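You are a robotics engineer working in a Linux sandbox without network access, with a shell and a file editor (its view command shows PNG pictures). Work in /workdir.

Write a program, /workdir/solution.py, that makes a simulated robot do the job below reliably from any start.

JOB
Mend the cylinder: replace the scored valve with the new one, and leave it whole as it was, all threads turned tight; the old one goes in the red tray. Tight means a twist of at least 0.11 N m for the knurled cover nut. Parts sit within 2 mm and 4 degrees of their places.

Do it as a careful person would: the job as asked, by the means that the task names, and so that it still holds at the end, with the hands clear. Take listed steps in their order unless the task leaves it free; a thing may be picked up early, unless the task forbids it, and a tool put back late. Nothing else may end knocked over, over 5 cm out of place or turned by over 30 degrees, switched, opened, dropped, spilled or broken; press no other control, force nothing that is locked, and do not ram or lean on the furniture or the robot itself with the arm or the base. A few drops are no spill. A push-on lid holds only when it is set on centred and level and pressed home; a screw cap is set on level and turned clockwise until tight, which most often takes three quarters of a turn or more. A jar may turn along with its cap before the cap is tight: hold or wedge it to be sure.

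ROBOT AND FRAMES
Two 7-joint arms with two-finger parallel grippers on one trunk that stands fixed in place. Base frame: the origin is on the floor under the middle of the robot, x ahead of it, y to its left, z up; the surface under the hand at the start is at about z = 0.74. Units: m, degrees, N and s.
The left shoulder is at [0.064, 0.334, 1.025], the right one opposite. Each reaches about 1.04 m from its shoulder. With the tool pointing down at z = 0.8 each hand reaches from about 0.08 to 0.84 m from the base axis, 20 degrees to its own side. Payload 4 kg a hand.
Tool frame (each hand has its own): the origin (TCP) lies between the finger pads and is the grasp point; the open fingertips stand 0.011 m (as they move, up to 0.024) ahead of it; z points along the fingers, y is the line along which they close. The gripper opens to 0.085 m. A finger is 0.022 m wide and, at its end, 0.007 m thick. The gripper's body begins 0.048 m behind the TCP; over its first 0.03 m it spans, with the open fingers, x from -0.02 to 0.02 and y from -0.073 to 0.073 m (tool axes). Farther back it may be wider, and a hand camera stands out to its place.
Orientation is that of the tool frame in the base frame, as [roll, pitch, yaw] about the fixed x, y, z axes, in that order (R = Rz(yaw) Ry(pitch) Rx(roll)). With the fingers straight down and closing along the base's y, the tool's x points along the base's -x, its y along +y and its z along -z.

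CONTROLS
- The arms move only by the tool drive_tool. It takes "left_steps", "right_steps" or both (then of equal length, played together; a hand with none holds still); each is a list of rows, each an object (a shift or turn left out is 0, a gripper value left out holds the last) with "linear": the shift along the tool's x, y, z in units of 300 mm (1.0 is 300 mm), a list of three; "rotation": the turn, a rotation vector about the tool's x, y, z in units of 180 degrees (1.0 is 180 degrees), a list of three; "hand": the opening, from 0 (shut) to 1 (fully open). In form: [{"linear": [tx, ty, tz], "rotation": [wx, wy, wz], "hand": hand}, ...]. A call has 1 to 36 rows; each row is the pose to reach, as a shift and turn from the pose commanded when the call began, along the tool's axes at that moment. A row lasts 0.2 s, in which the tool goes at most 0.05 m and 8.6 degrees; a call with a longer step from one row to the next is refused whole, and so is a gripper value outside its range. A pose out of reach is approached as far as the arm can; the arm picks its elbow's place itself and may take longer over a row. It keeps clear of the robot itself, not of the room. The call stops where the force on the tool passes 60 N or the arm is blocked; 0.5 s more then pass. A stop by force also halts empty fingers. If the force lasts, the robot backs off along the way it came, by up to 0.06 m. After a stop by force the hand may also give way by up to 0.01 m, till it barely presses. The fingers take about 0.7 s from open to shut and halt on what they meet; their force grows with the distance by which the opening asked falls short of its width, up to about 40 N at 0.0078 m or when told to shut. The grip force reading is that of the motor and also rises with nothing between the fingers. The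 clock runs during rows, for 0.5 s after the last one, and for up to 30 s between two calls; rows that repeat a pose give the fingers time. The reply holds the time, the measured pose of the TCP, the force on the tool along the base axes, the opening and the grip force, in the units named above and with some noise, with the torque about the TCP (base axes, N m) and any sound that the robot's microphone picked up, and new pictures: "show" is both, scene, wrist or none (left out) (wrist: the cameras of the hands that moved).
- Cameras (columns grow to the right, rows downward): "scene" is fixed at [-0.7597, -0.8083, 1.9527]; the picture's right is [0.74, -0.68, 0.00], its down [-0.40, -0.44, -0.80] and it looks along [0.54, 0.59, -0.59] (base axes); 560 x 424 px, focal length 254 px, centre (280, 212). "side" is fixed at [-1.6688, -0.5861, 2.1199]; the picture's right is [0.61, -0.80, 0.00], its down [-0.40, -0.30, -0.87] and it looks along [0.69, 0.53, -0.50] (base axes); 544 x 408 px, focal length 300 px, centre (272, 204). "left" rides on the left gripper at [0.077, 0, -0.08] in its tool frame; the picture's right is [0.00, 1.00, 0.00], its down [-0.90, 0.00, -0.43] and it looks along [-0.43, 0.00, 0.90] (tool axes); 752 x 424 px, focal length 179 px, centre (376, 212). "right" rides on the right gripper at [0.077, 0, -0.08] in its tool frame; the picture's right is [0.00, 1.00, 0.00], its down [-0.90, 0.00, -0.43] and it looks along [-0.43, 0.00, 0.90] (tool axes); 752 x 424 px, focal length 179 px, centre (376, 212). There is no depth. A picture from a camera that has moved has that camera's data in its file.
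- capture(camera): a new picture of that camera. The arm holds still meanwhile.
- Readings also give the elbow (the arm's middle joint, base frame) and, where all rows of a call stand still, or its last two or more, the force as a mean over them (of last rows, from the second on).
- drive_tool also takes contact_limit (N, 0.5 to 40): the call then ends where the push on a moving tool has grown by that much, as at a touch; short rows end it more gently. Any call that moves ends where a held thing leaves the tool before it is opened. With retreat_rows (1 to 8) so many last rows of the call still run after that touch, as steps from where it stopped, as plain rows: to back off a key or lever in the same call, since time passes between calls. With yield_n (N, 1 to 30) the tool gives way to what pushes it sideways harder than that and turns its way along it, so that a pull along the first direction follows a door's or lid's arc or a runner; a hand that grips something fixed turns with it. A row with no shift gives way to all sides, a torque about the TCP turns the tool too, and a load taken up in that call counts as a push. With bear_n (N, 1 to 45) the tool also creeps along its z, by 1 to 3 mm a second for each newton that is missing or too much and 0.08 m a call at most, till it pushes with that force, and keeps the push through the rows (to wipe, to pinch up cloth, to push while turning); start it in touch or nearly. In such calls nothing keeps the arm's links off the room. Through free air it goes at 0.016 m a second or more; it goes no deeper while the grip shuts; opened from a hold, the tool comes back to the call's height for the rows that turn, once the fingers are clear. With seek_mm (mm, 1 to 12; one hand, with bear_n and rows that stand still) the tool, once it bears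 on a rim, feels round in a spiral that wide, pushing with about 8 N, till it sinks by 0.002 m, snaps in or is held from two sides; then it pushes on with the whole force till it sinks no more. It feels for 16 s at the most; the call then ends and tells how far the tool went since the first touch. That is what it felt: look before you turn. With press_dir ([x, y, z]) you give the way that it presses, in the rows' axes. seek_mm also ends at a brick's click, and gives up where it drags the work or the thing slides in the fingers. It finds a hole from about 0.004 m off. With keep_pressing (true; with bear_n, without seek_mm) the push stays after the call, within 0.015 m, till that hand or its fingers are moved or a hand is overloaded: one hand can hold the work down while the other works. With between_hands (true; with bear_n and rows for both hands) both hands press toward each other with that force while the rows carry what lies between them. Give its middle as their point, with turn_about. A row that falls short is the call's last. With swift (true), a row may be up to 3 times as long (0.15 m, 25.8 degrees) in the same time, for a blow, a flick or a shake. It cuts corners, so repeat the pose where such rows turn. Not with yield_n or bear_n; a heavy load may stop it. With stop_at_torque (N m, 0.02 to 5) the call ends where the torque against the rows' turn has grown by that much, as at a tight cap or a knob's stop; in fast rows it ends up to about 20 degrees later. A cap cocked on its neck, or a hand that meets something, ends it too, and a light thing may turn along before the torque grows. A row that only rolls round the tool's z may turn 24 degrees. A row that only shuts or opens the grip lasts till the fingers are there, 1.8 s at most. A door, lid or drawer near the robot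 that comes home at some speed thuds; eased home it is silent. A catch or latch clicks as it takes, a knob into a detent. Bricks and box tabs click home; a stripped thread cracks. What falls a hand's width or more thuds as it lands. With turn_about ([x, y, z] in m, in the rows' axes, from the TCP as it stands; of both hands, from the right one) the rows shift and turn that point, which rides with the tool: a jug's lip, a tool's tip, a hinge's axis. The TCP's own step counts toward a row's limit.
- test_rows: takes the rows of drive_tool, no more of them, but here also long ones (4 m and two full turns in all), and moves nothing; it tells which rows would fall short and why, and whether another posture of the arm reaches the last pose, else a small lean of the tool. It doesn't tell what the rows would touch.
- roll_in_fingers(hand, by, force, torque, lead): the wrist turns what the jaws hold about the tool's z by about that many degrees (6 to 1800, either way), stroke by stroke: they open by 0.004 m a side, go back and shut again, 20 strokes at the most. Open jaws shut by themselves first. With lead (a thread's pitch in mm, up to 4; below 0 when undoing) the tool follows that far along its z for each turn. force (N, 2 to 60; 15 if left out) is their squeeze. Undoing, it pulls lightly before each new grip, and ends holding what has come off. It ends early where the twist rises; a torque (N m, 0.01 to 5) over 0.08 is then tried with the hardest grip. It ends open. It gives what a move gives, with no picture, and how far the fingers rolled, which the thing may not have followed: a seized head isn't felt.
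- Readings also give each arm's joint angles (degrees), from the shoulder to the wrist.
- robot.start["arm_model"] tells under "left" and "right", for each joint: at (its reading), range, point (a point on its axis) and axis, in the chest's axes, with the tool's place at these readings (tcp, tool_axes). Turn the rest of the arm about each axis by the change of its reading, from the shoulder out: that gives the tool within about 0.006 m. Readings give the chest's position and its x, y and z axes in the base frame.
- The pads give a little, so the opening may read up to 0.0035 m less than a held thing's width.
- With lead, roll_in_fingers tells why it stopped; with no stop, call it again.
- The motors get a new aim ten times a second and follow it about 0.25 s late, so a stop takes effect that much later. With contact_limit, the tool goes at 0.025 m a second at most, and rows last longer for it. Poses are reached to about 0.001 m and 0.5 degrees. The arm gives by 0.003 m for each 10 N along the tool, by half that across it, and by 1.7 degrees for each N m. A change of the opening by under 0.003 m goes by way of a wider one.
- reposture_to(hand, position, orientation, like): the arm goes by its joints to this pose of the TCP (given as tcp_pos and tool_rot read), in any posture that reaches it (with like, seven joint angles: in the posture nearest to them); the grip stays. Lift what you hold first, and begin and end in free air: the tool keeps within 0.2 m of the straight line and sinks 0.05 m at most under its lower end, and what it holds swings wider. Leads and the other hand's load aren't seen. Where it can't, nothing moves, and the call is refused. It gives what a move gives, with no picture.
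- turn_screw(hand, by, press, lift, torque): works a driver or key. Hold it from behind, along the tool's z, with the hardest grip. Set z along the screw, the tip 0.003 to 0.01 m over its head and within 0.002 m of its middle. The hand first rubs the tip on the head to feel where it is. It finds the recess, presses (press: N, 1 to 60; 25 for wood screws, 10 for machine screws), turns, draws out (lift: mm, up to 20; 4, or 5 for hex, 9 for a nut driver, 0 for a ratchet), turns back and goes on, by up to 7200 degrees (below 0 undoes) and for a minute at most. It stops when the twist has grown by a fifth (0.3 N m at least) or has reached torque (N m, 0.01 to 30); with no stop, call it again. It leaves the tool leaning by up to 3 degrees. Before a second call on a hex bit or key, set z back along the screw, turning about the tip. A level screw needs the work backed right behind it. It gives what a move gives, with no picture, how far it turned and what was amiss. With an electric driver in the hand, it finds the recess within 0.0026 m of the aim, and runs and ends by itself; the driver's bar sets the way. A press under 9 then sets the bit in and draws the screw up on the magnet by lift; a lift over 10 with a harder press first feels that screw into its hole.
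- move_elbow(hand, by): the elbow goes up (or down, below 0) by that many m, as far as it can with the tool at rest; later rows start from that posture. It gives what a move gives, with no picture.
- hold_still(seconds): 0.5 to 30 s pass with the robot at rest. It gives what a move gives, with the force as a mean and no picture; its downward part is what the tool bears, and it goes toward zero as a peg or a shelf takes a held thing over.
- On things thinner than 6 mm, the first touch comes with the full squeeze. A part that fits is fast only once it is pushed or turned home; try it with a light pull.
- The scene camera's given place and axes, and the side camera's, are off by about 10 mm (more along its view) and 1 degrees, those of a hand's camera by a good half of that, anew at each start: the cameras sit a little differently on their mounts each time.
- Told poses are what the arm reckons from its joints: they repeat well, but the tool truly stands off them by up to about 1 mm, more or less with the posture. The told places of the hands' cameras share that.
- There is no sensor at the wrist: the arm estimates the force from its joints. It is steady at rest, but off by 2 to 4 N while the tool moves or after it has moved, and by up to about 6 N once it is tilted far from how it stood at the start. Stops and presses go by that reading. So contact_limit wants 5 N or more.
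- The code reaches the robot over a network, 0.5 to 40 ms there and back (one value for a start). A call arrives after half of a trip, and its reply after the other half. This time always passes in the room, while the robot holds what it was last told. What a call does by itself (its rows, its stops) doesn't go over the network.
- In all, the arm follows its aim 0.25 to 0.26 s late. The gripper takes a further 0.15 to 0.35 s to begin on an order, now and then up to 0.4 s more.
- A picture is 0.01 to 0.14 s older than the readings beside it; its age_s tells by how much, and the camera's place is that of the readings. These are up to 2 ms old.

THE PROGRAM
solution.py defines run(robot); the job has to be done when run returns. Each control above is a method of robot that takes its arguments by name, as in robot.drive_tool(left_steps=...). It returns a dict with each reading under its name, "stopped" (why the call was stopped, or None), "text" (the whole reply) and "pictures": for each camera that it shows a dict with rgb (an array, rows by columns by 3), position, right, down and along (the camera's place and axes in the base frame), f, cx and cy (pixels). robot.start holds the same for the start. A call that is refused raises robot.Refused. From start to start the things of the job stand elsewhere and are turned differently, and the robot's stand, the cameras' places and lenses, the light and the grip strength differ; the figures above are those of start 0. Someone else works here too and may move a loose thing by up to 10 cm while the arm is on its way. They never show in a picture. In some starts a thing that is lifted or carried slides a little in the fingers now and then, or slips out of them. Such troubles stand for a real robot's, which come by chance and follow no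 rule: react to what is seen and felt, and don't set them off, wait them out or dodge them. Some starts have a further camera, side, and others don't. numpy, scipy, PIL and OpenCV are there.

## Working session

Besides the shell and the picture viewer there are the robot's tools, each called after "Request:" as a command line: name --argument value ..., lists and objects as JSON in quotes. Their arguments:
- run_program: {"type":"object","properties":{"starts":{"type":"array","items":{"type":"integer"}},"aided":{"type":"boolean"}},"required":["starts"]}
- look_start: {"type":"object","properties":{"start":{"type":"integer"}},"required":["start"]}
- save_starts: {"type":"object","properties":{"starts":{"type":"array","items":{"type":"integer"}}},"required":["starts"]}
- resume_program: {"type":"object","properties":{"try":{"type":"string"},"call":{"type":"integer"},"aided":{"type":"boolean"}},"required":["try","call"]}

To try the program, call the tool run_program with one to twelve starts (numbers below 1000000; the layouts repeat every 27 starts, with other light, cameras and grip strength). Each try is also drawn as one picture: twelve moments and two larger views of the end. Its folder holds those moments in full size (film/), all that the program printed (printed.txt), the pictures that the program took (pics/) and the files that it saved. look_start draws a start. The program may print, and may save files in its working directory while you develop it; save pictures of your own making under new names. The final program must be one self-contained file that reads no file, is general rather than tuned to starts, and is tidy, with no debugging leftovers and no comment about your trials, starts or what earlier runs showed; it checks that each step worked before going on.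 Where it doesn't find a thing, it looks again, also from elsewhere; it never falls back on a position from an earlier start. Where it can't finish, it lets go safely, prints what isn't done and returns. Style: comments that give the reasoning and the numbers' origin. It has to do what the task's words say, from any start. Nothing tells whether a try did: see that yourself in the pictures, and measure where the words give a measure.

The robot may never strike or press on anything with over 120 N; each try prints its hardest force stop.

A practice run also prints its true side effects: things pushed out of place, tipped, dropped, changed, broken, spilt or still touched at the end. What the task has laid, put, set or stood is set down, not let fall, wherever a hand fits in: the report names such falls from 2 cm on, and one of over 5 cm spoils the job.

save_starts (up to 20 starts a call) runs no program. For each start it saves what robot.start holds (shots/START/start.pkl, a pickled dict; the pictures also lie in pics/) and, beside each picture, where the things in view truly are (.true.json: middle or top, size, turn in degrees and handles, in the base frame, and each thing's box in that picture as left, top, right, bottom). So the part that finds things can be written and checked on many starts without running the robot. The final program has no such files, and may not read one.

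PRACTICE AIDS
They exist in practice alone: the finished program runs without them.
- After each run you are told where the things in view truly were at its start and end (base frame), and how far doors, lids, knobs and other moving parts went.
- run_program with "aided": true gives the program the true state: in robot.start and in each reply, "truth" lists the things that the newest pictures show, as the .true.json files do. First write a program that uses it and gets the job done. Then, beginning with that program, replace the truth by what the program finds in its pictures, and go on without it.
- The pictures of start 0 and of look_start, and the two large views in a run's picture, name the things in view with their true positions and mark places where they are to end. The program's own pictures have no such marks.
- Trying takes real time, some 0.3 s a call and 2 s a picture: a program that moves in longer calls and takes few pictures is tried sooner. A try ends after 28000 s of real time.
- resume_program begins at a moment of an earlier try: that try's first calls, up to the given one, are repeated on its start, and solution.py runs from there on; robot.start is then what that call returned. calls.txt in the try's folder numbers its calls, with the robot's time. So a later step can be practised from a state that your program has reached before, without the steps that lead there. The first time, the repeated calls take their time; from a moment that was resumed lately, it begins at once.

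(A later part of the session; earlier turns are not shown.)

View /workdir/pics/a.png

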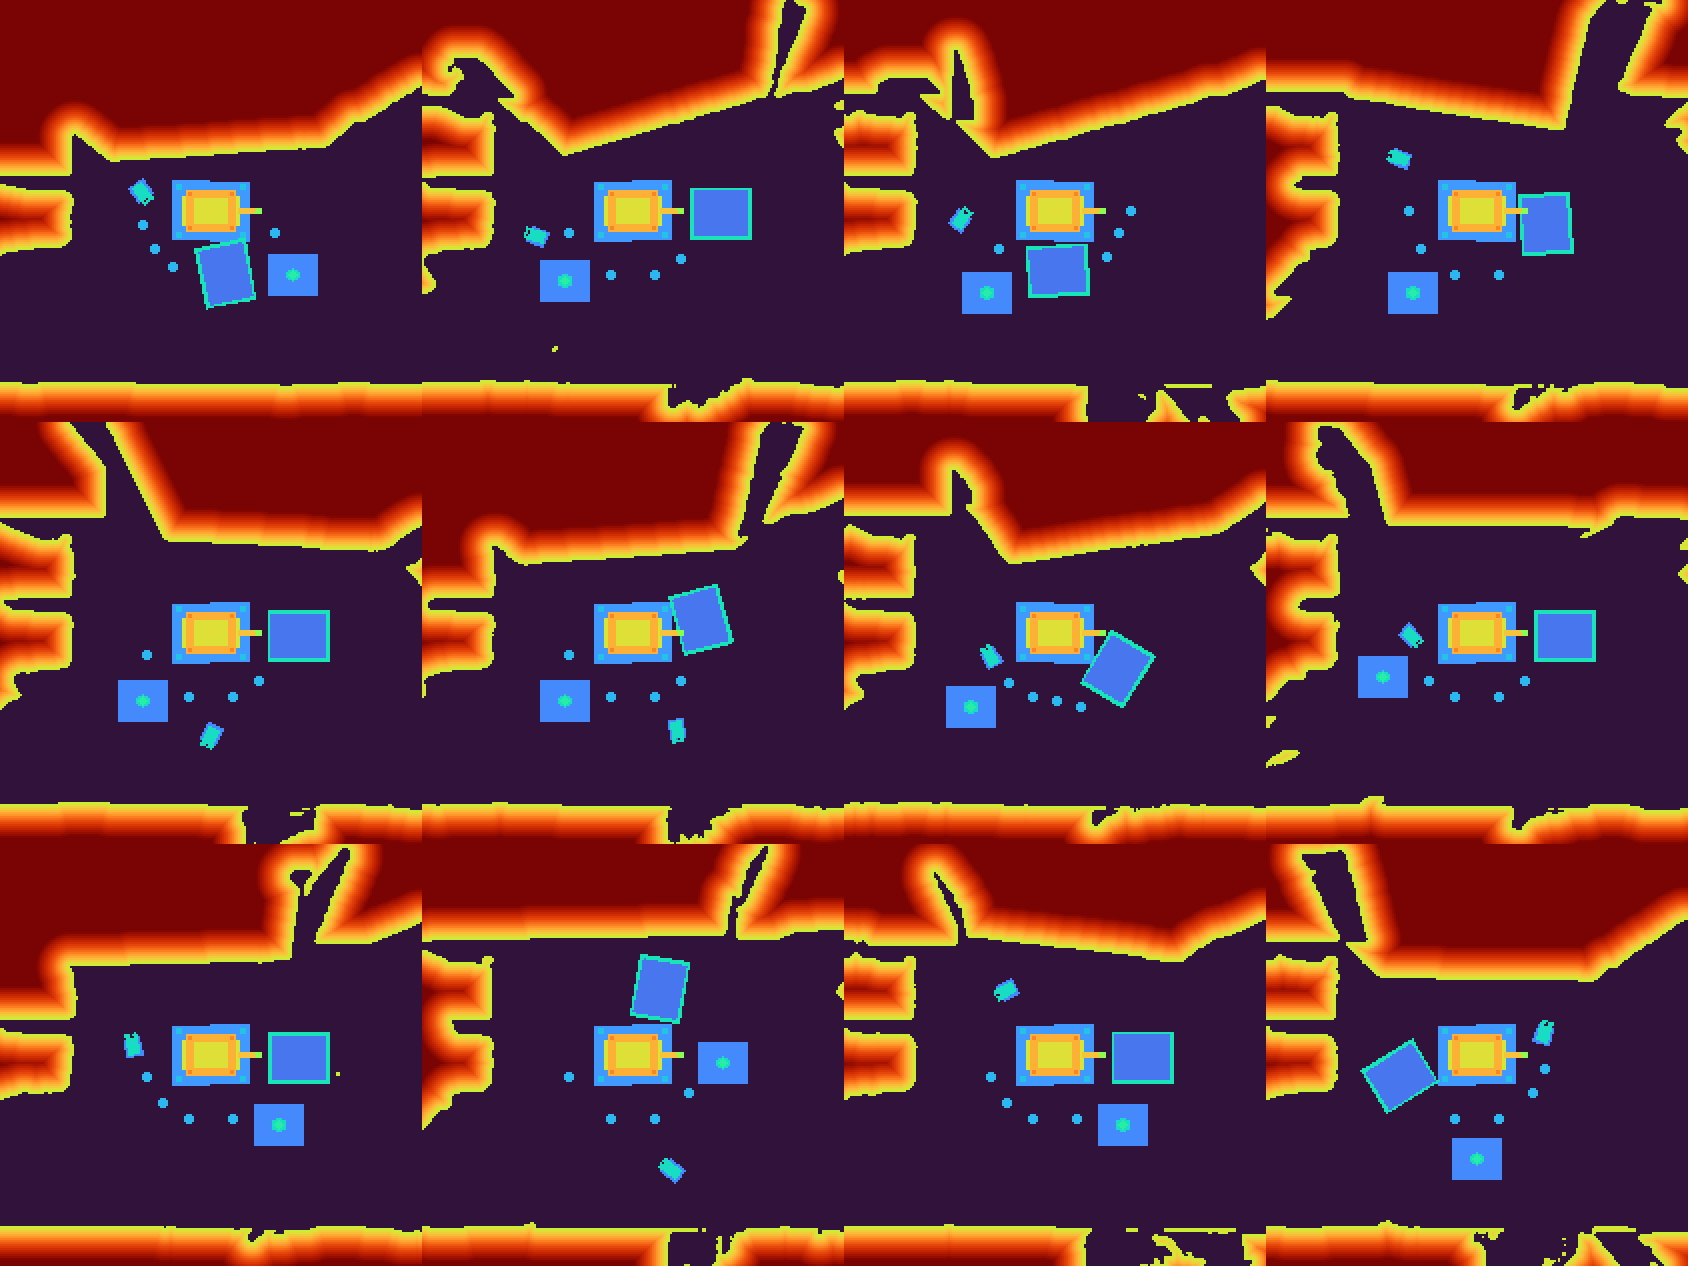

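```bash
cd /workdir && cat src/0_head.py src/1_geometry.py src/2_parts.py
```

```text
"""Mend the steam cylinder: swap its scored slide valve for the new one.

The right hand does all of the work and sees with its own camera:
  1. find the cylinder, and use its nuts and bolts to correct the camera's given place;
  2. undo the four nuts, and lay them and the cover on bare table;
  3. set the scored valve in the red tray, and the new one over the collar of the valve rod;
  4. put the cover back, run the nuts down, and tighten them crosswise.
Every part is looked at just before it is gripped and again once it is let go. One that has been
moved, or has slipped from the fingers, is looked for and picked up anew.

Lengths are in mm and angles in degrees; only the class Arm deals in the robot's own units.
"""

import itertools

import cv2
import numpy as np
from scipy import ndimage
from scipy.optimize import least_squares
from scipy.spatial.transform import Rotation


class Trouble(Exception):
    """A step has failed in spite of its retries."""


class Slipped(Exception):
    """The part that was held has left the fingers."""


# ---------------------------------------------------------------- geometry

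def pose(place=(0, 0, 0), yaw=0.0, axes=None):
    """A 4 x 4 frame, turned about z by yaw or with the given axes."""
    frame = np.eye(4)
    frame[:3, :3] = Rotation.from_euler("z", yaw, degrees=True).as_matrix() if axes is None else axes
    frame[:3, 3] = place
    return frame


def nudge(change):
    """Frames from rows of three shifts and a rotation vector."""
    change = np.asarray(change, float)
    frames = np.tile(np.eye(4), change.shape[:-1] + (1, 1))
    frames[..., :3, :3] = Rotation.from_rotvec(change[..., 3:], degrees=True).as_matrix()
    frames[..., :3, 3] = change[..., :3]
    return frames


def shift(x=0.0, y=0.0, z=0.0):
    return pose((x, y, z))


def turn(x=0.0, y=0.0, z=0.0):
    return nudge((0, 0, 0, x, y, z))


def placed(frame, points):
    return np.asarray(points, float) @ frame[:3, :3].T + frame[:3, 3]


def relative(frame, other):
    """The other frame as seen from the first."""
    return np.linalg.inv(frame) @ other


def yaw_of(frame):
    return np.degrees(np.arctan2(frame[1, 0], frame[0, 0]))


def tilt_of(frame):
    return np.degrees(np.arccos(np.clip(frame[2, 2], -1, 1)))


def wrap(angle):
    return (angle + 180) % 360 - 180


def apart(one, other):
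    """Level distance between two frames."""
    return np.linalg.norm(one[:2, 3] - other[:2, 3])


def around(reach, step):
    return np.arange(-int(reach / step), int(reach / step) + 1) * step


class Solid:
    """A convex prism: its edges, and what it hides from an eye."""

    def __init__(self, outline, low, high, frame=np.eye(4), drawn=("top", "bottom", "side")):
        count = len(outline)
        below, above = (placed(frame, np.c_[outline, np.full(count, z)]) for z in (low, high))
        up = frame[:3, 2]
        sides = np.cross(np.roll(below, -1, 0) - below, up)
        sides /= np.linalg.norm(sides, axis=1, keepdims=True)
        self.corners = np.vstack([below, above])
        self.normals = np.vstack([sides, up, -up])
        self.offsets = (self.normals * np.vstack([below, above[0], below[0]])).sum(1)
        self.edges = []
        for i in range(count):
            j = (i + 1) % count
            edges = dict(top=(above[i], above[j], sides[i], up), bottom=(below[i], below[j], sides[i], -up),
                         side=(below[j], above[j], sides[i], sides[j]))
            self.edges += [edges[kind] for kind in drawn]

    def hides(self, points, eye):
        outside = points @ self.normals.T - self.offsets + 0.01
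        rate = (eye - points) @ self.normals.T
        crossing = -outside / np.where(np.abs(rate) < 1e-9, 1e-9, rate)
        enters = np.where(rate < 0, crossing, 0).max(1)
        leaves = np.where(rate >= 0, crossing, 1).min(1)
        return enters < leaves


def block(x0, x1, y0, y1, low, high, **more):
    return Solid([(x0, y0), (x1, y0), (x1, y1), (x0, y1)], low, high, **more)


def slab(half_x, half_y, low, high, **more):
    return block(-half_x, half_x, -half_y, half_y, low, high, **more)


def drum(x, y, radius, low, high, sides=20, **more):
    angles = (np.arange(sides) + 0.5) * 2 * np.pi / sides
    return Solid(np.c_[x + radius * np.cos(angles), y + radius * np.sin(angles)], low, high, **more)


def ring(x, y, radius, z):
    return drum(x, y, radius, z - 0.001, z, drawn=("top",))


class Shape:
    """Solids that move as one, with points strung along their edges every `gap` mm."""

    def __init__(self, solids, gap=1.5):
        self.solids = solids
        self.corners = np.vstack([solid.corners for solid in solids])
        self.middle = np.array([0, 0, self.corners[:, 2].max() / 2])
        self.radius = np.linalg.norm(self.corners[:, :2], axis=1).max()
        rows = []
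        for start, end, face, other_face in itertools.chain(*(solid.edges for solid in solids)):
            length = np.linalg.norm(end - start)
            count = max(1, round(length / gap))
            rows += [(start + (end - start) * (i + 0.5) / count, (end - start) / count, face, other_face)
                     for i in range(count)]
        self.points, self.runs, self.faces, self.other_faces = np.array(rows).transpose(1, 0, 2)

    def lowest(self, frame):
        return placed(frame, self.corners)[:, 2].min()

    def outline(self, frame, view):
        """The edge points that show in a view, and the bit of edge that each stands for."""
        eye = relative(frame, view.camera)[:3, 3]
        one, other = (((eye - self.points) * faces).sum(1) > 0 for faces in (self.faces, self.other_faces))
        # Between the facets of a round body there is no crease: only its skyline shows.
        crease = (self.faces * self.other_faces).sum(1) < 0.6
        shown = np.flatnonzero(np.where(crease, one | other, one != other))
        for solid in self.solids:
            shown = shown[~solid.hides(self.points[shown], eye)]
        return self.points[shown], self.runs[shown]


# ---------------------------------------------------------------- the parts
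# Sizes are those of the kit, measured in the hand camera's pictures. Each part has its origin in
# the middle of its underside. The cylinder's x points to its rods, a valve's x to its T-slot.

TABLE = 740.0               # as the task gives it; a touch on the cover corrects it
CORNERS = np.array([(1, 1), (-1, -1), (1, -1), (-1, 1)])    # crosswise, as nuts are tightened
STUDS = CORNERS * (41.55, 33.55)
BOLTS = CORNERS * (64.0, 48.0)
PLATE_TOP, BOLT_TOP, CHEST_FLOOR, RIM, COVER_TOP, NUT_TOP = 8.0, 14.0, 72.0, 94.0, 100.0, 112.0
THREAD, PITCH = 6.0, 1.0    # a nut takes hold 6 mm over its seat
VALVE_SEAT = 3.0            # along the chest, with the T-slot round the rod's collar
TRAY_FLOOR = 4.0
TOP_ONLY, NO_EDGES = dict(drawn=("top",)), dict(drawn=())


def rod(start, end, radius, height):
    return drum(0, 0, radius, start, end, frame=shift(z=height) @ turn(y=90))


def walls(x, y, thick, low, high):
    far_x, far_y = x + thick, y + thick
    return [block(*sides, low, high, **TOP_ONLY) for sides in
            ((x, far_x, -y, y), (-far_x, -x, -y, y), (-far_x, far_x, y, far_y), (-far_x, far_x, -far_y, -y))]


BASE = [slab(75, 58, 0, PLATE_TOP, **TOP_ONLY), slab(47, 39, PLATE_TOP, CHEST_FLOOR - 1, **NO_EDGES),
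        slab(56, 28, 12, 68, **NO_EDGES), rod(55, 86, 2.5, 83), rod(58, 100, 4, 40),
        *(ring(x, y, 5.2, BOLT_TOP) for x, y in BOLTS)]
PORTS = [block(x0, x1, -9.4, 9.4, CHEST_FLOOR - 0.01, CHEST_FLOOR, **TOP_ONLY)
         for x0, x1 in ((-12.3, -9.2), (-3.4, 3.4), (9.2, 12.3))]
CYLINDER = Shape([*BASE, slab(48, 40, CHEST_FLOOR - 1, COVER_TOP, **TOP_ONLY),
                  *(ring(x, y, radius, NUT_TOP) for x, y in STUDS for radius in (3, 7.8))], gap=4)
CHEST = Shape(BASE + PORTS + walls(36, 28, 11, CHEST_FLOOR - 1, RIM), gap=2)
COVER = Shape([slab(48, 40, 0, 6), drum(0, 0, 12, 6, 20, sides=6), drum(0, 0, 6.5, 20, 26.3, **TOP_ONLY),
               ring(0, 0, 4.2, 26.3), *(ring(x, y, 3.5, 6) for x, y in STUDS)], gap=2)
VALVE = Shape([block(-19.3, 14.7, -15, 15, 0, 6), slab(15, 10, 6, 20),
               *(block(x0, 23.5, *sorted((side * y0, side * y1)), 8.4, 20)
                 for side in (1, -1) for x0, y0, y1 in ((15, 7.3, 10), (20.6, 3.1, 7.3)))])
NUT = Shape([drum(0, 0, 7.8, 1, 12), ring(0, 0, 3, 12)])
TRAY = Shape([slab(57, 47, 0, TRAY_FLOOR, **NO_EDGES), *walls(57, 47, 3, 0, 22)], gap=4)
NUT_MARK = Shape([ring(0, 0, radius, 0) for radius in (2, 3, 3.5, 7.8)])
BOLT_MARK = Shape([ring(0, 0, radius, 0) for radius in (4.5, 5.5)])
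```

```bash
cd /workdir && cat src/3_vision.py
```

```text
# ---------------------------------------------------------------- seeing

class Lens:
    """How the hand's camera truly sits, against what the robot tells of it."""

    def __init__(self):
        self.error = np.eye(4)
        self.zoom = 1.0


class View:
    """A picture of the hand's camera, with the tool's pose and opening at that moment."""

    def __init__(self, picture, tool, opening, lens):
        self.rgb, self.tool, self.lens = picture["rgb"], tool, lens
        self.focal = picture["f"]
        self.centre = np.array([picture["cx"], picture["cy"]]) - 0.5
        axes = np.array([picture["right"], picture["down"], picture["along"]]).T
        self.told = pose(np.array(picture["position"]) * 1000, axes=Rotation.from_matrix(axes).as_matrix())
        self.clear = self.beside_fingers(opening)
        self.hsv = cv2.cvtColor(cv2.GaussianBlur(self.rgb.astype(np.float32), (0, 0), 1), cv2.COLOR_RGB2HSV)
        # Edges as complex numbers of twice the gradient's angle: brass is brighter than the wood in
        # one light and darker in the next, so only an edge's direction counts, not its sign.
        smooth = cv2.GaussianBlur(self.rgb.astype(np.float32), (0, 0), 0.6)
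        slope = (cv2.Scharr(smooth, -1, 1, 0) + 1j * cv2.Scharr(smooth, -1, 0, 1)) / 32
        doubled = (slope ** 2).mean(2)
        level = cv2.GaussianBlur(smooth.mean(2), (0, 0), 8) + 30
        self.contrast = (np.sqrt(np.abs(doubled)) / level).astype(np.float32)
        doubled *= self.clear * self.contrast / (self.contrast + 0.05) / (np.abs(doubled) + 1e-6)
        self.fields = {0: np.dstack([doubled.real, doubled.imag]).astype(np.float32)}

    @property
    def camera(self):
        return self.told @ self.lens.error

    def project(self, points):
        seen = placed(np.linalg.inv(self.camera), points)
        return self.centre + self.focal * self.lens.zoom * seen[..., :2] / np.maximum(seen[..., 2:], 1)

    def sample(self, image, points):
        """What an image of this view holds at some points of the room; 0 outside it."""
        spots = self.project(points).astype(np.float32)
        values = cv2.remap(image, spots.reshape(len(spots), -1, 2), None, cv2.INTER_LINEAR)
        return values.reshape(spots.shape[:-1] + image.shape[2:])

    def covered_by(self, points):
        mask = np.zeros(self.rgb.shape[:2], np.uint8)
        return cv2.fillConvexPoly(mask, cv2.convexHull(self.project(points).round().astype(np.int32)), 1)

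    def beside_fingers(self, opening):
        """1 where the picture shows the room, 0 where it shows the gripper."""
        tip, gap = 24 - 13 * (opening / 85) ** 2.5, opening / 2
        parts = [block(-11, 11, gap, gap + 8, tip - 40, tip).corners,
                 block(-11, 11, gap, gap + 15, tip - 40, tip - 16).corners,
                 block(-19, 19, gap, gap + 28, -78, tip - 38).corners, slab(20, 73, -90, -60).corners]
        hand = sum(self.covered_by(placed(self.tool, part * (1, side, 1))) for part in parts for side in (1, -1))
        return (cv2.dilate(hand, np.ones((3, 3))) == 0).astype(np.float32)

    def agreement(self, shape, frame, changes, slack=0.0):
        """For each change of the frame, the share of a shape's outline that has an edge within `slack` mm."""
        points, runs = shape.outline(frame, self)
        seen = relative(self.camera, frame)
        if not len(points) or seen[2, 3] < 30:
            return np.zeros(len(changes))
        focal = self.focal * self.lens.zoom
        blur = min(int(slack * focal / seen[2, 3]), 8) / 2
        if blur not in self.fields:
            self.fields[blur] = cv2.GaussianBlur(self.fields[0], (0, 0), blur)
        frames = (seen @ changes).astype(np.float32)
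        x, y, z = (frames[:, :3, :3] @ points.T.astype(np.float32) + frames[:, :3, 3:]).transpose(1, 0, 2)
        dx, dy, dz = (frames[:, :3, :3] @ runs.T.astype(np.float32)).transpose(1, 0, 2)
        x, y = x / np.maximum(z, 1), y / np.maximum(z, 1)
        dx, dy = dx - x * dz, dy - y * dz
        length = np.hypot(dx, dy) + 1e-6
        column, row = ((focal * a + middle).astype(np.float32) for a, middle in zip((x, y), self.centre))
        cos, sin = cv2.remap(self.fields[blur], column, row,
                             cv2.INTER_LINEAR if blur else cv2.INTER_CUBIC).transpose(2, 0, 1)
        return ((cos * (dy * dy - dx * dx) - sin * 2 * dx * dy) / length).sum(1) / length.sum(1)


LEVEL = ("x", "y", "yaw")
UPRIGHT = LEVEL + ("z",)
ANY_WAY = UPRIGHT + ("roll", "pitch")


def grid(x=(0,), y=(0,), z=(0,), roll=(0,), pitch=(0,), yaw=(0,)):
    return np.array(list(itertools.product(x, y, z, roll, pitch, yaw)), float)


def best_of(shape, views, frame, changes, slack):
    """The best of some changes (base axes, about the shape's middle) of a frame, and its score."""
    changes = nudge((changes.reshape(-1, 3) @ frame[:3, :3]).reshape(-1, 6))
    changes = pose(shape.middle) @ changes @ pose(-shape.middle)
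    scores = np.mean([view.agreement(shape, frame, changes, slack) for view in views], axis=0)
    return frame @ changes[scores.argmax()], scores.max()


def score_of(shape, views, frame):
    return best_of(shape, views, frame, grid(), 0)[1]


def fit(shape, views, frame, free=LEVEL, step=1.0):
    """Climb to the nearest pose at which a shape lies on the edges, halving the step as it settles."""
    per_mm = np.degrees(1 / shape.radius)
    steps = grid(**{name: (0, -1, 1) for name in free}) * (1, 1, 1, per_mm, per_mm, per_mm)
    while step >= 0.1:
        for _ in range(4):
            before = frame
            frame, score = best_of(shape, views, frame, steps * step, step)
            if np.allclose(before, frame):
                break
        step /= 2
    return frame, score


def search(shape, views, guess, reach, step, yaws=(0,), heights=(0,), free=LEVEL, keep=6):
    """Poses of a shape within reach of a guess, with their scores, the best first."""
    # What hides what is worked out once for each tile of 15 x 15 trial places.
    within = around(min(reach, 7 * step), step)
    trials = grid(within, within, heights)
    middle = placed(guess, shape.middle)
    tiles = around(reach + 7 * step, 15 * step)
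    found = [best_of(shape, views, pose(middle + (x, y, 0), yaw) @ pose(-middle) @ guess, trials, step)
             for x, y, yaw in itertools.product(tiles, tiles, yaws)]
    found.sort(key=lambda each: -each[1])
    return sorted((fit(shape, views, frame, free, step / 2) for frame, _ in found[:keep]), key=lambda each: -each[1])


def sight_marks(view, cylinder):
    """The cylinder's nut tops and bolt heads that show in a view: (place on it, place in the picture)."""
    # An uncorrected camera can be 20 mm out, so the whole cylinder is matched first.
    frame, _ = search(CYLINDER, [view], cylinder, 21, 3, heights=around(28, 4), free=ANY_WAY)[0]
    eye = relative(frame, view.camera)[:3, 3]
    body = slab(58, 48, 30, NUT_TOP - 1)
    marks = [(NUT_MARK, (x, y, NUT_TOP)) for x, y in STUDS] + [(BOLT_MARK, (x, y, BOLT_TOP)) for x, y in BOLTS]
    well_clear = cv2.erode(view.clear, np.ones((21, 21)), borderValue=0)
    for shape, mark in marks:
        spot, score = search(shape, [view], frame @ pose(mark), 3, 1, free=("x", "y"))[0]
        if score > 0.25 and view.sample(well_clear, spot[None, :3, 3])[0] and not body.hides(np.array([mark]), eye)[0]:
            yield mark, view.project(spot[:3, 3])


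def calibrate(lens, sightings, cylinder):
    """Correct the lens, and return the cylinder's level pose, so that all sightings of marks agree."""
    def errors(unknown):
        lens.error, lens.zoom = nudge(unknown[:6]), 1 + unknown[6] / 100
        frame = cylinder @ pose((unknown[7], unknown[8], 0), unknown[9])
        return np.concatenate([view.project(placed(frame, mark)) - spot for view, mark, spot in sightings])

    result = least_squares(errors, np.zeros(10), loss="soft_l1", f_scale=0.4).x
    if np.median(np.abs(errors(result))) > 0.6:
        raise Trouble("the views of the cylinder don't agree")
    return cylinder @ pose((result[7], result[8], 0), result[9])
```

```bash
cd /workdir && cat src/4_arm.py src/5_table.py
```

```text
# ---------------------------------------------------------------- the arm

DOWN = pose(axes=np.diag([-1.0, 1.0, -1.0]))    # fingers down, the camera on the robot's side
SHOULDER = np.array([64.0, -334.0, 1025.0])
TIP = 23.8          # nearly shut fingertips stand this far ahead of the tool's origin
TOUCH = 8.0         # N: twice the error of the force reading on a moving tool
# The hand's bulk in the tool's frame: knuckles, body, wrist and camera.
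HAND = np.vstack([grid((-20, 20), around(66, 22), (-48, -78)), grid((-20, 20), around(44, 22), (-18,)),
                  grid(around(45, 22.5), around(40, 20), (-80, -120, -160, -220)),
                  grid((60, 80, 100), around(24, 24), (-68, -110))])[:, :3]


def hand_at(place, heading):
    """The tool pointing down at a place; at a heading of 180 the camera is on the far side."""
    return pose(place, heading) @ DOWN


def heading_of(tool):
    return np.degrees(np.arctan2(-tool[0, 1], tool[1, 1]))


def wrist_angle(tool):
    """About what the last joint reads at this pose of the tool, with the elbow up."""
    x, y, _ = tool[:3, 3] - SHOULDER
    return wrap(heading_of(tool) - 180 - np.degrees(np.arctan2(y, x)))


class Arm:
    """One arm, its gripper and its camera."""

    def __init__(self, robot, side):
        self.robot, self.side, self.lens = robot, side, Lens()
        self.load = None    # the width of what the fingers hold
        self.note(robot.start)

    def note(self, reply):
        def read(name):
            return np.array(reply[f"{self.side}_{name}"], float)

        axes = Rotation.from_euler("xyz", read("tool_rot"), degrees=True).as_matrix()
        self.tool = pose(read("tcp_pos") * 1000, axes=axes)
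        self.opening = read("gripper_width") * 1000
        self.joints, self.twist = read("joint angles"), read("moment")[2]
        self.stopped = reply.get("stopped") or ""
        # Fingers that are told to shut go on closing once they are empty.
        if self.load and (self.opening < self.load - 6 or "left the tool" in self.stopped):
            self.load = None
            raise Slipped

    def drive(self, rows, **options):
        self.note(self.robot.drive_tool(**{f"{self.side}_steps": rows}, **options))

    def move(self, goal, step=30.0, opening=None, **options):
        """Go straight to a pose by `step` mm a row, turning the way that the wrist has room for."""
        for _ in range(5):
            spin = wrap(self.joints[6] + heading_of(goal) - heading_of(self.tool)) - self.joints[6]
            lean = relative(self.tool, turn(z=-spin) @ goal)[:3, :3]
            lean = Rotation.from_matrix(lean).as_rotvec(degrees=True)
            way = relative(self.tool, goal)[:3, 3]
            count = int(max(np.linalg.norm(way) / step, (abs(spin) + np.linalg.norm(lean)) / 8.4)) + 1
            rows = []
            # 21 rows of 8.4 degrees keep a call's turn under a half, where a rotation vector flips.
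            for share in np.arange(1, min(count, 21) + 1) / count:
                axes = relative(self.tool, turn(z=spin * share) @ self.tool @ turn(*lean * share))[:3, :3]
                rows.append(dict(linear=(way * share / 300).tolist(),
                                 rotation=(Rotation.from_matrix(axes).as_rotvec() / np.pi).tolist()))
            if opening is not None:
                rows[0]["hand"] = opening / 85
            # The last pose is repeated, so that the reading is that of an arm at rest.
            self.drive(rows + rows[-1:] * 2, **options)
            if count <= 21 or self.stopped:
                return

    def reach(self, goal, step=30.0, opening=None, within=5.0):
        """Move through free air, and correct the pose till it is within so many mm."""
        for _ in range(4):
            self.move(goal, step, opening)
            miss = np.linalg.norm(placed(self.tool, (0, 0, TIP)) - placed(goal, (0, 0, TIP)))
            if miss <= within or self.stopped:
                break
        if miss > 10:
            raise Trouble(f"the hand ended {miss:.0f} mm from its goal. {self.stopped}")

    def feel(self, rise, step=2.0, limit=TOUCH):
        """Go up or down gently, till a touch; returns how far short of its goal the tool stayed."""
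        goal = shift(z=rise) @ self.tool
        self.move(goal, step, contact_limit=limit)
        return (goal[2, 3] - self.tool[2, 3]) * np.sign(rise)

    def grip(self, opening):
        if opening:
            self.load = None
        self.drive([dict(hand=opening / 85)])

    def roll_in_fingers(self, by, **options):
        self.load = None
        self.note(self.robot.roll_in_fingers(hand=self.side, by=by, lead=PITCH * np.sign(by), **options))

    def raise_elbow(self):
        """Long rolls swing the elbow out; the camera was corrected, and the arm is truest, with it up."""
        if abs(self.joints[2]) > 35:
            self.note(self.robot.move_elbow(hand=self.side, by=0.3))

    def view_from(self, reply):
        return View(reply["pictures"][self.side], self.tool, self.opening, self.lens)

    def look(self):
        return self.view_from(self.robot.capture(camera=self.side))


# ---------------------------------------------------------------- the table and what lies on it

def colour_against(view, wood):
    """Hue, saturation and brightness measured against the wood's, which cancels light and colour cast."""
    hue, saturation, brightness = view.hsv.transpose(2, 0, 1)
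    return wrap(hue - wood[0]), saturation / wood[1], brightness / wood[2]


def brassy(hue, saturation, brightness):
    return (hue > 5) & (hue < 30) & (saturation > 0.7) & (brightness > 0.4)     # 10 degrees yellower


def red(hue, saturation, brightness):
    return (np.abs(hue + 36) < 16) & (saturation > 0.6) & (brightness > 0.3)


def dark(hue, saturation, brightness):
    return brightness < 0.55


class Part:
    """A loose part, and where it was last seen or laid."""

    reach = width = 0.0     # it is gripped with the tool this far over its underside, at this opening
    spins = (0, 180)        # headings of the hand on it
    yaws = (0,)             # turns to try when looking for it
    lies = ()               # other ways than upright in which it comes to rest
    colour = None

    def __init__(self, name, frame=None):
        self.name, self.frame = name, frame
        self.home = None    # its place on the cylinder
        self.fitted = False

    @property
    def middle(self):
        return placed(self.frame, self.shape.middle)


# `seen` is the score from which a shape counts as found: about half of what the part itself gives,
# and above what wood grain and shadows give.

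class Nut(Part):
    shape, seen, colour = NUT, 0.36, staticmethod(brassy)
    reach, width, spins = TIP + 1.8, 14.8, range(0, 360, 20)
    lies = (turn(y=90),)


class Cover(Part):
    shape, seen = COVER, 0.24
    reach, width, spins = TIP + 7.5, 24.0, (90, 270)    # by the flats of its boss
    yaws = range(-90, 90, 10)


class Valve(Part):
    shape, seen, colour = VALVE, 0.22, staticmethod(brassy)
    reach, width = TIP + 10, 20.0                       # by its block, over the foot
    yaws = range(0, 360, 15)
    lies = (turn(x=110), turn(x=-110), turn(x=180), turn(y=-107))


class ScoredValve(Valve):
    seen, colour = 0.2, staticmethod(dark)


class Tray(Part):
    shape, seen, colour = TRAY, 0.33, staticmethod(red)
    yaws = range(-90, 90, 10)


class Table:
    """A plan of the table round the cylinder: where it is bare, and how high things stand on it."""

    CELL = 4.0

    def __init__(self, cylinder, views):
        self.cylinder, self.level = cylinder, cylinder[2, 3]
        across = around(420, self.CELL)
        self.cells = cylinder[:3, 3] + grid(across, across)[:, :3].reshape(len(across), -1, 3)
        self.bare = np.full(self.cells.shape[:2], 0.49)     # how sure; what is unseen isn't trusted
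        colours = np.vstack([view.sample(view.hsv, self.cells)[view.sample(view.clear, self.cells) == 1]
                             for view in views])
        self.wood = np.median(colours[colours[:, 1] > 0.3], axis=0)

    def under(self, corners, margin=0.0):
        """The cells below some corners, or within a margin of them."""
        spots = ((corners - self.cells[0, 0])[:, 1::-1] / self.CELL).round().astype(np.int32)
        mask = cv2.fillConvexPoly(np.ones(self.bare.shape, np.uint8), cv2.convexHull(spots.copy()), 0)
        return cv2.distanceTransform(mask, cv2.DIST_L2, 5) * self.CELL <= margin

    def known(self, parts):
        """The corners of the cylinder's solids, and of each part."""
        return ([placed(self.cylinder, solid.corners) for solid in CYLINDER.solids]
                + [placed(part.frame, part.shape.corners) for part in parts])

    def learn(self, view, parts):
        """Note where a view shows plain wood. Newer views count for more, since things get moved."""
        hue, saturation, brightness = colour_against(view, self.wood)
        smooth = cv2.GaussianBlur(view.contrast, (0, 0), 1) < 0.05
        plain = smooth & (np.abs(hue) < 12) & (saturation > 0.4) & (brightness > 0.4)
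        covered = cv2.dilate(sum(view.covered_by(corners) for corners in self.known(parts)), np.ones((7, 7)))
        shown = view.sample(view.clear * (covered == 0), self.cells) == 1
        self.bare += 0.4 * shown * (view.sample(plain.astype(np.float32), self.cells) - self.bare)
        for corners in self.known(parts):
            if corners[:, 2].min() < self.level + 5:
                self.bare[self.under(corners, 14)] = 1

    def heights(self, parts, strangers=True):
        """How high over the table things stand in each cell."""
        heights = np.zeros(self.bare.shape)
        if strangers:
            # Only the wood that joins up round the cylinder is table. Anything else is taken for 55 mm
            # high at its rim and as steep as a leaflet on its stand, which rises by 2 in 1.
            patches, _ = ndimage.label(ndimage.median_filter(self.bare, 3) > 0.5)
            other = patches != patches[len(patches) // 2, len(patches) // 2]
            heights = other * (55 + 2.1 * self.CELL * ndimage.distance_transform_edt(other))
        studs = [drum(x, y, 2.5, RIM, NUT_TOP) for x, y in STUDS]
        for frame, solids in [(self.cylinder, CHEST.solids + studs)] + [(p.frame, p.shape.solids) for p in parts]:
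            for solid in solids:
                corners = placed(frame, solid.corners)
                heights = np.maximum(heights, self.under(corners) * (corners[:, 2].max() - self.level))
        return heights

    def clearance(self, heights, points):
        """The least gap between some points and what stands on the table."""
        near = (heights > 0) & (np.linalg.norm((self.cells - points.mean(0))[..., :2], axis=2) < 200)
        gaps = points[:, None] - self.cells[near]
        gaps[..., 2] = np.maximum(gaps[..., 2] - heights[near], 0)
        return np.sqrt((gaps ** 2).sum(2).min(initial=1e4))

    def room(self, parts):
        """How far each cell is from the nearest thing."""
        return ndimage.distance_transform_edt(self.heights(parts) == 0) * self.CELL

    def free_place(self, parts, radius, near):
        """The bare place nearest to a point with so much room round it, or failing that the roomiest."""
        def away(point):
            return np.linalg.norm((self.cells - point)[..., :2], axis=2)

        # Nearer to the shoulder than 320 mm the arm is folded too tightly to turn the hand freely;
        # 135 mm from the cylinder's middle the gripper's body passes its corners.
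        handy = (away(SHOULDER) > 320) & (away(SHOULDER) < 620) & (away(self.cylinder[:3, 3]) > 135)
        behind = np.maximum(self.cells[..., 0] - self.cylinder[0, 3], 0)
        cost = away(near) + 3 * behind + 100 * np.maximum(radius - self.room(parts), 0)
        return self.cells[handy][cost[handy].argmin()]

    def patches_of(self, part, views, others, count=4):
        """The places whose colour is most like a part's, on whatever it may have come to lie."""
        ground = self.cells + self.heights(others, strangers=False)[..., None] * (0, 0, 1)
        tops = ground + 1.6 * part.shape.middle
        votes = sum(view.sample(part.colour(*colour_against(view, self.wood)) * view.clear, tops) for view in views)
        votes /= np.maximum(sum(view.sample(view.clear, tops) for view in views), 2)
        for other in others:
            if other.colour is part.colour:
                votes[self.under(placed(other.frame, other.shape.corners), 4)] = 0
        # A patch of the part's own size stands out against its surroundings.
        size = 0.45 * part.shape.radius / self.CELL
        likeness = cv2.GaussianBlur(votes, (0, 0), size) - cv2.GaussianBlur(votes, (0, 0), 2 * size)
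        peaks = (likeness == ndimage.maximum_filter(likeness, int(4 * size) + 3)) & (likeness > 0.05)
        return ground[peaks][np.argsort(-likeness[peaks])[:count]]
```

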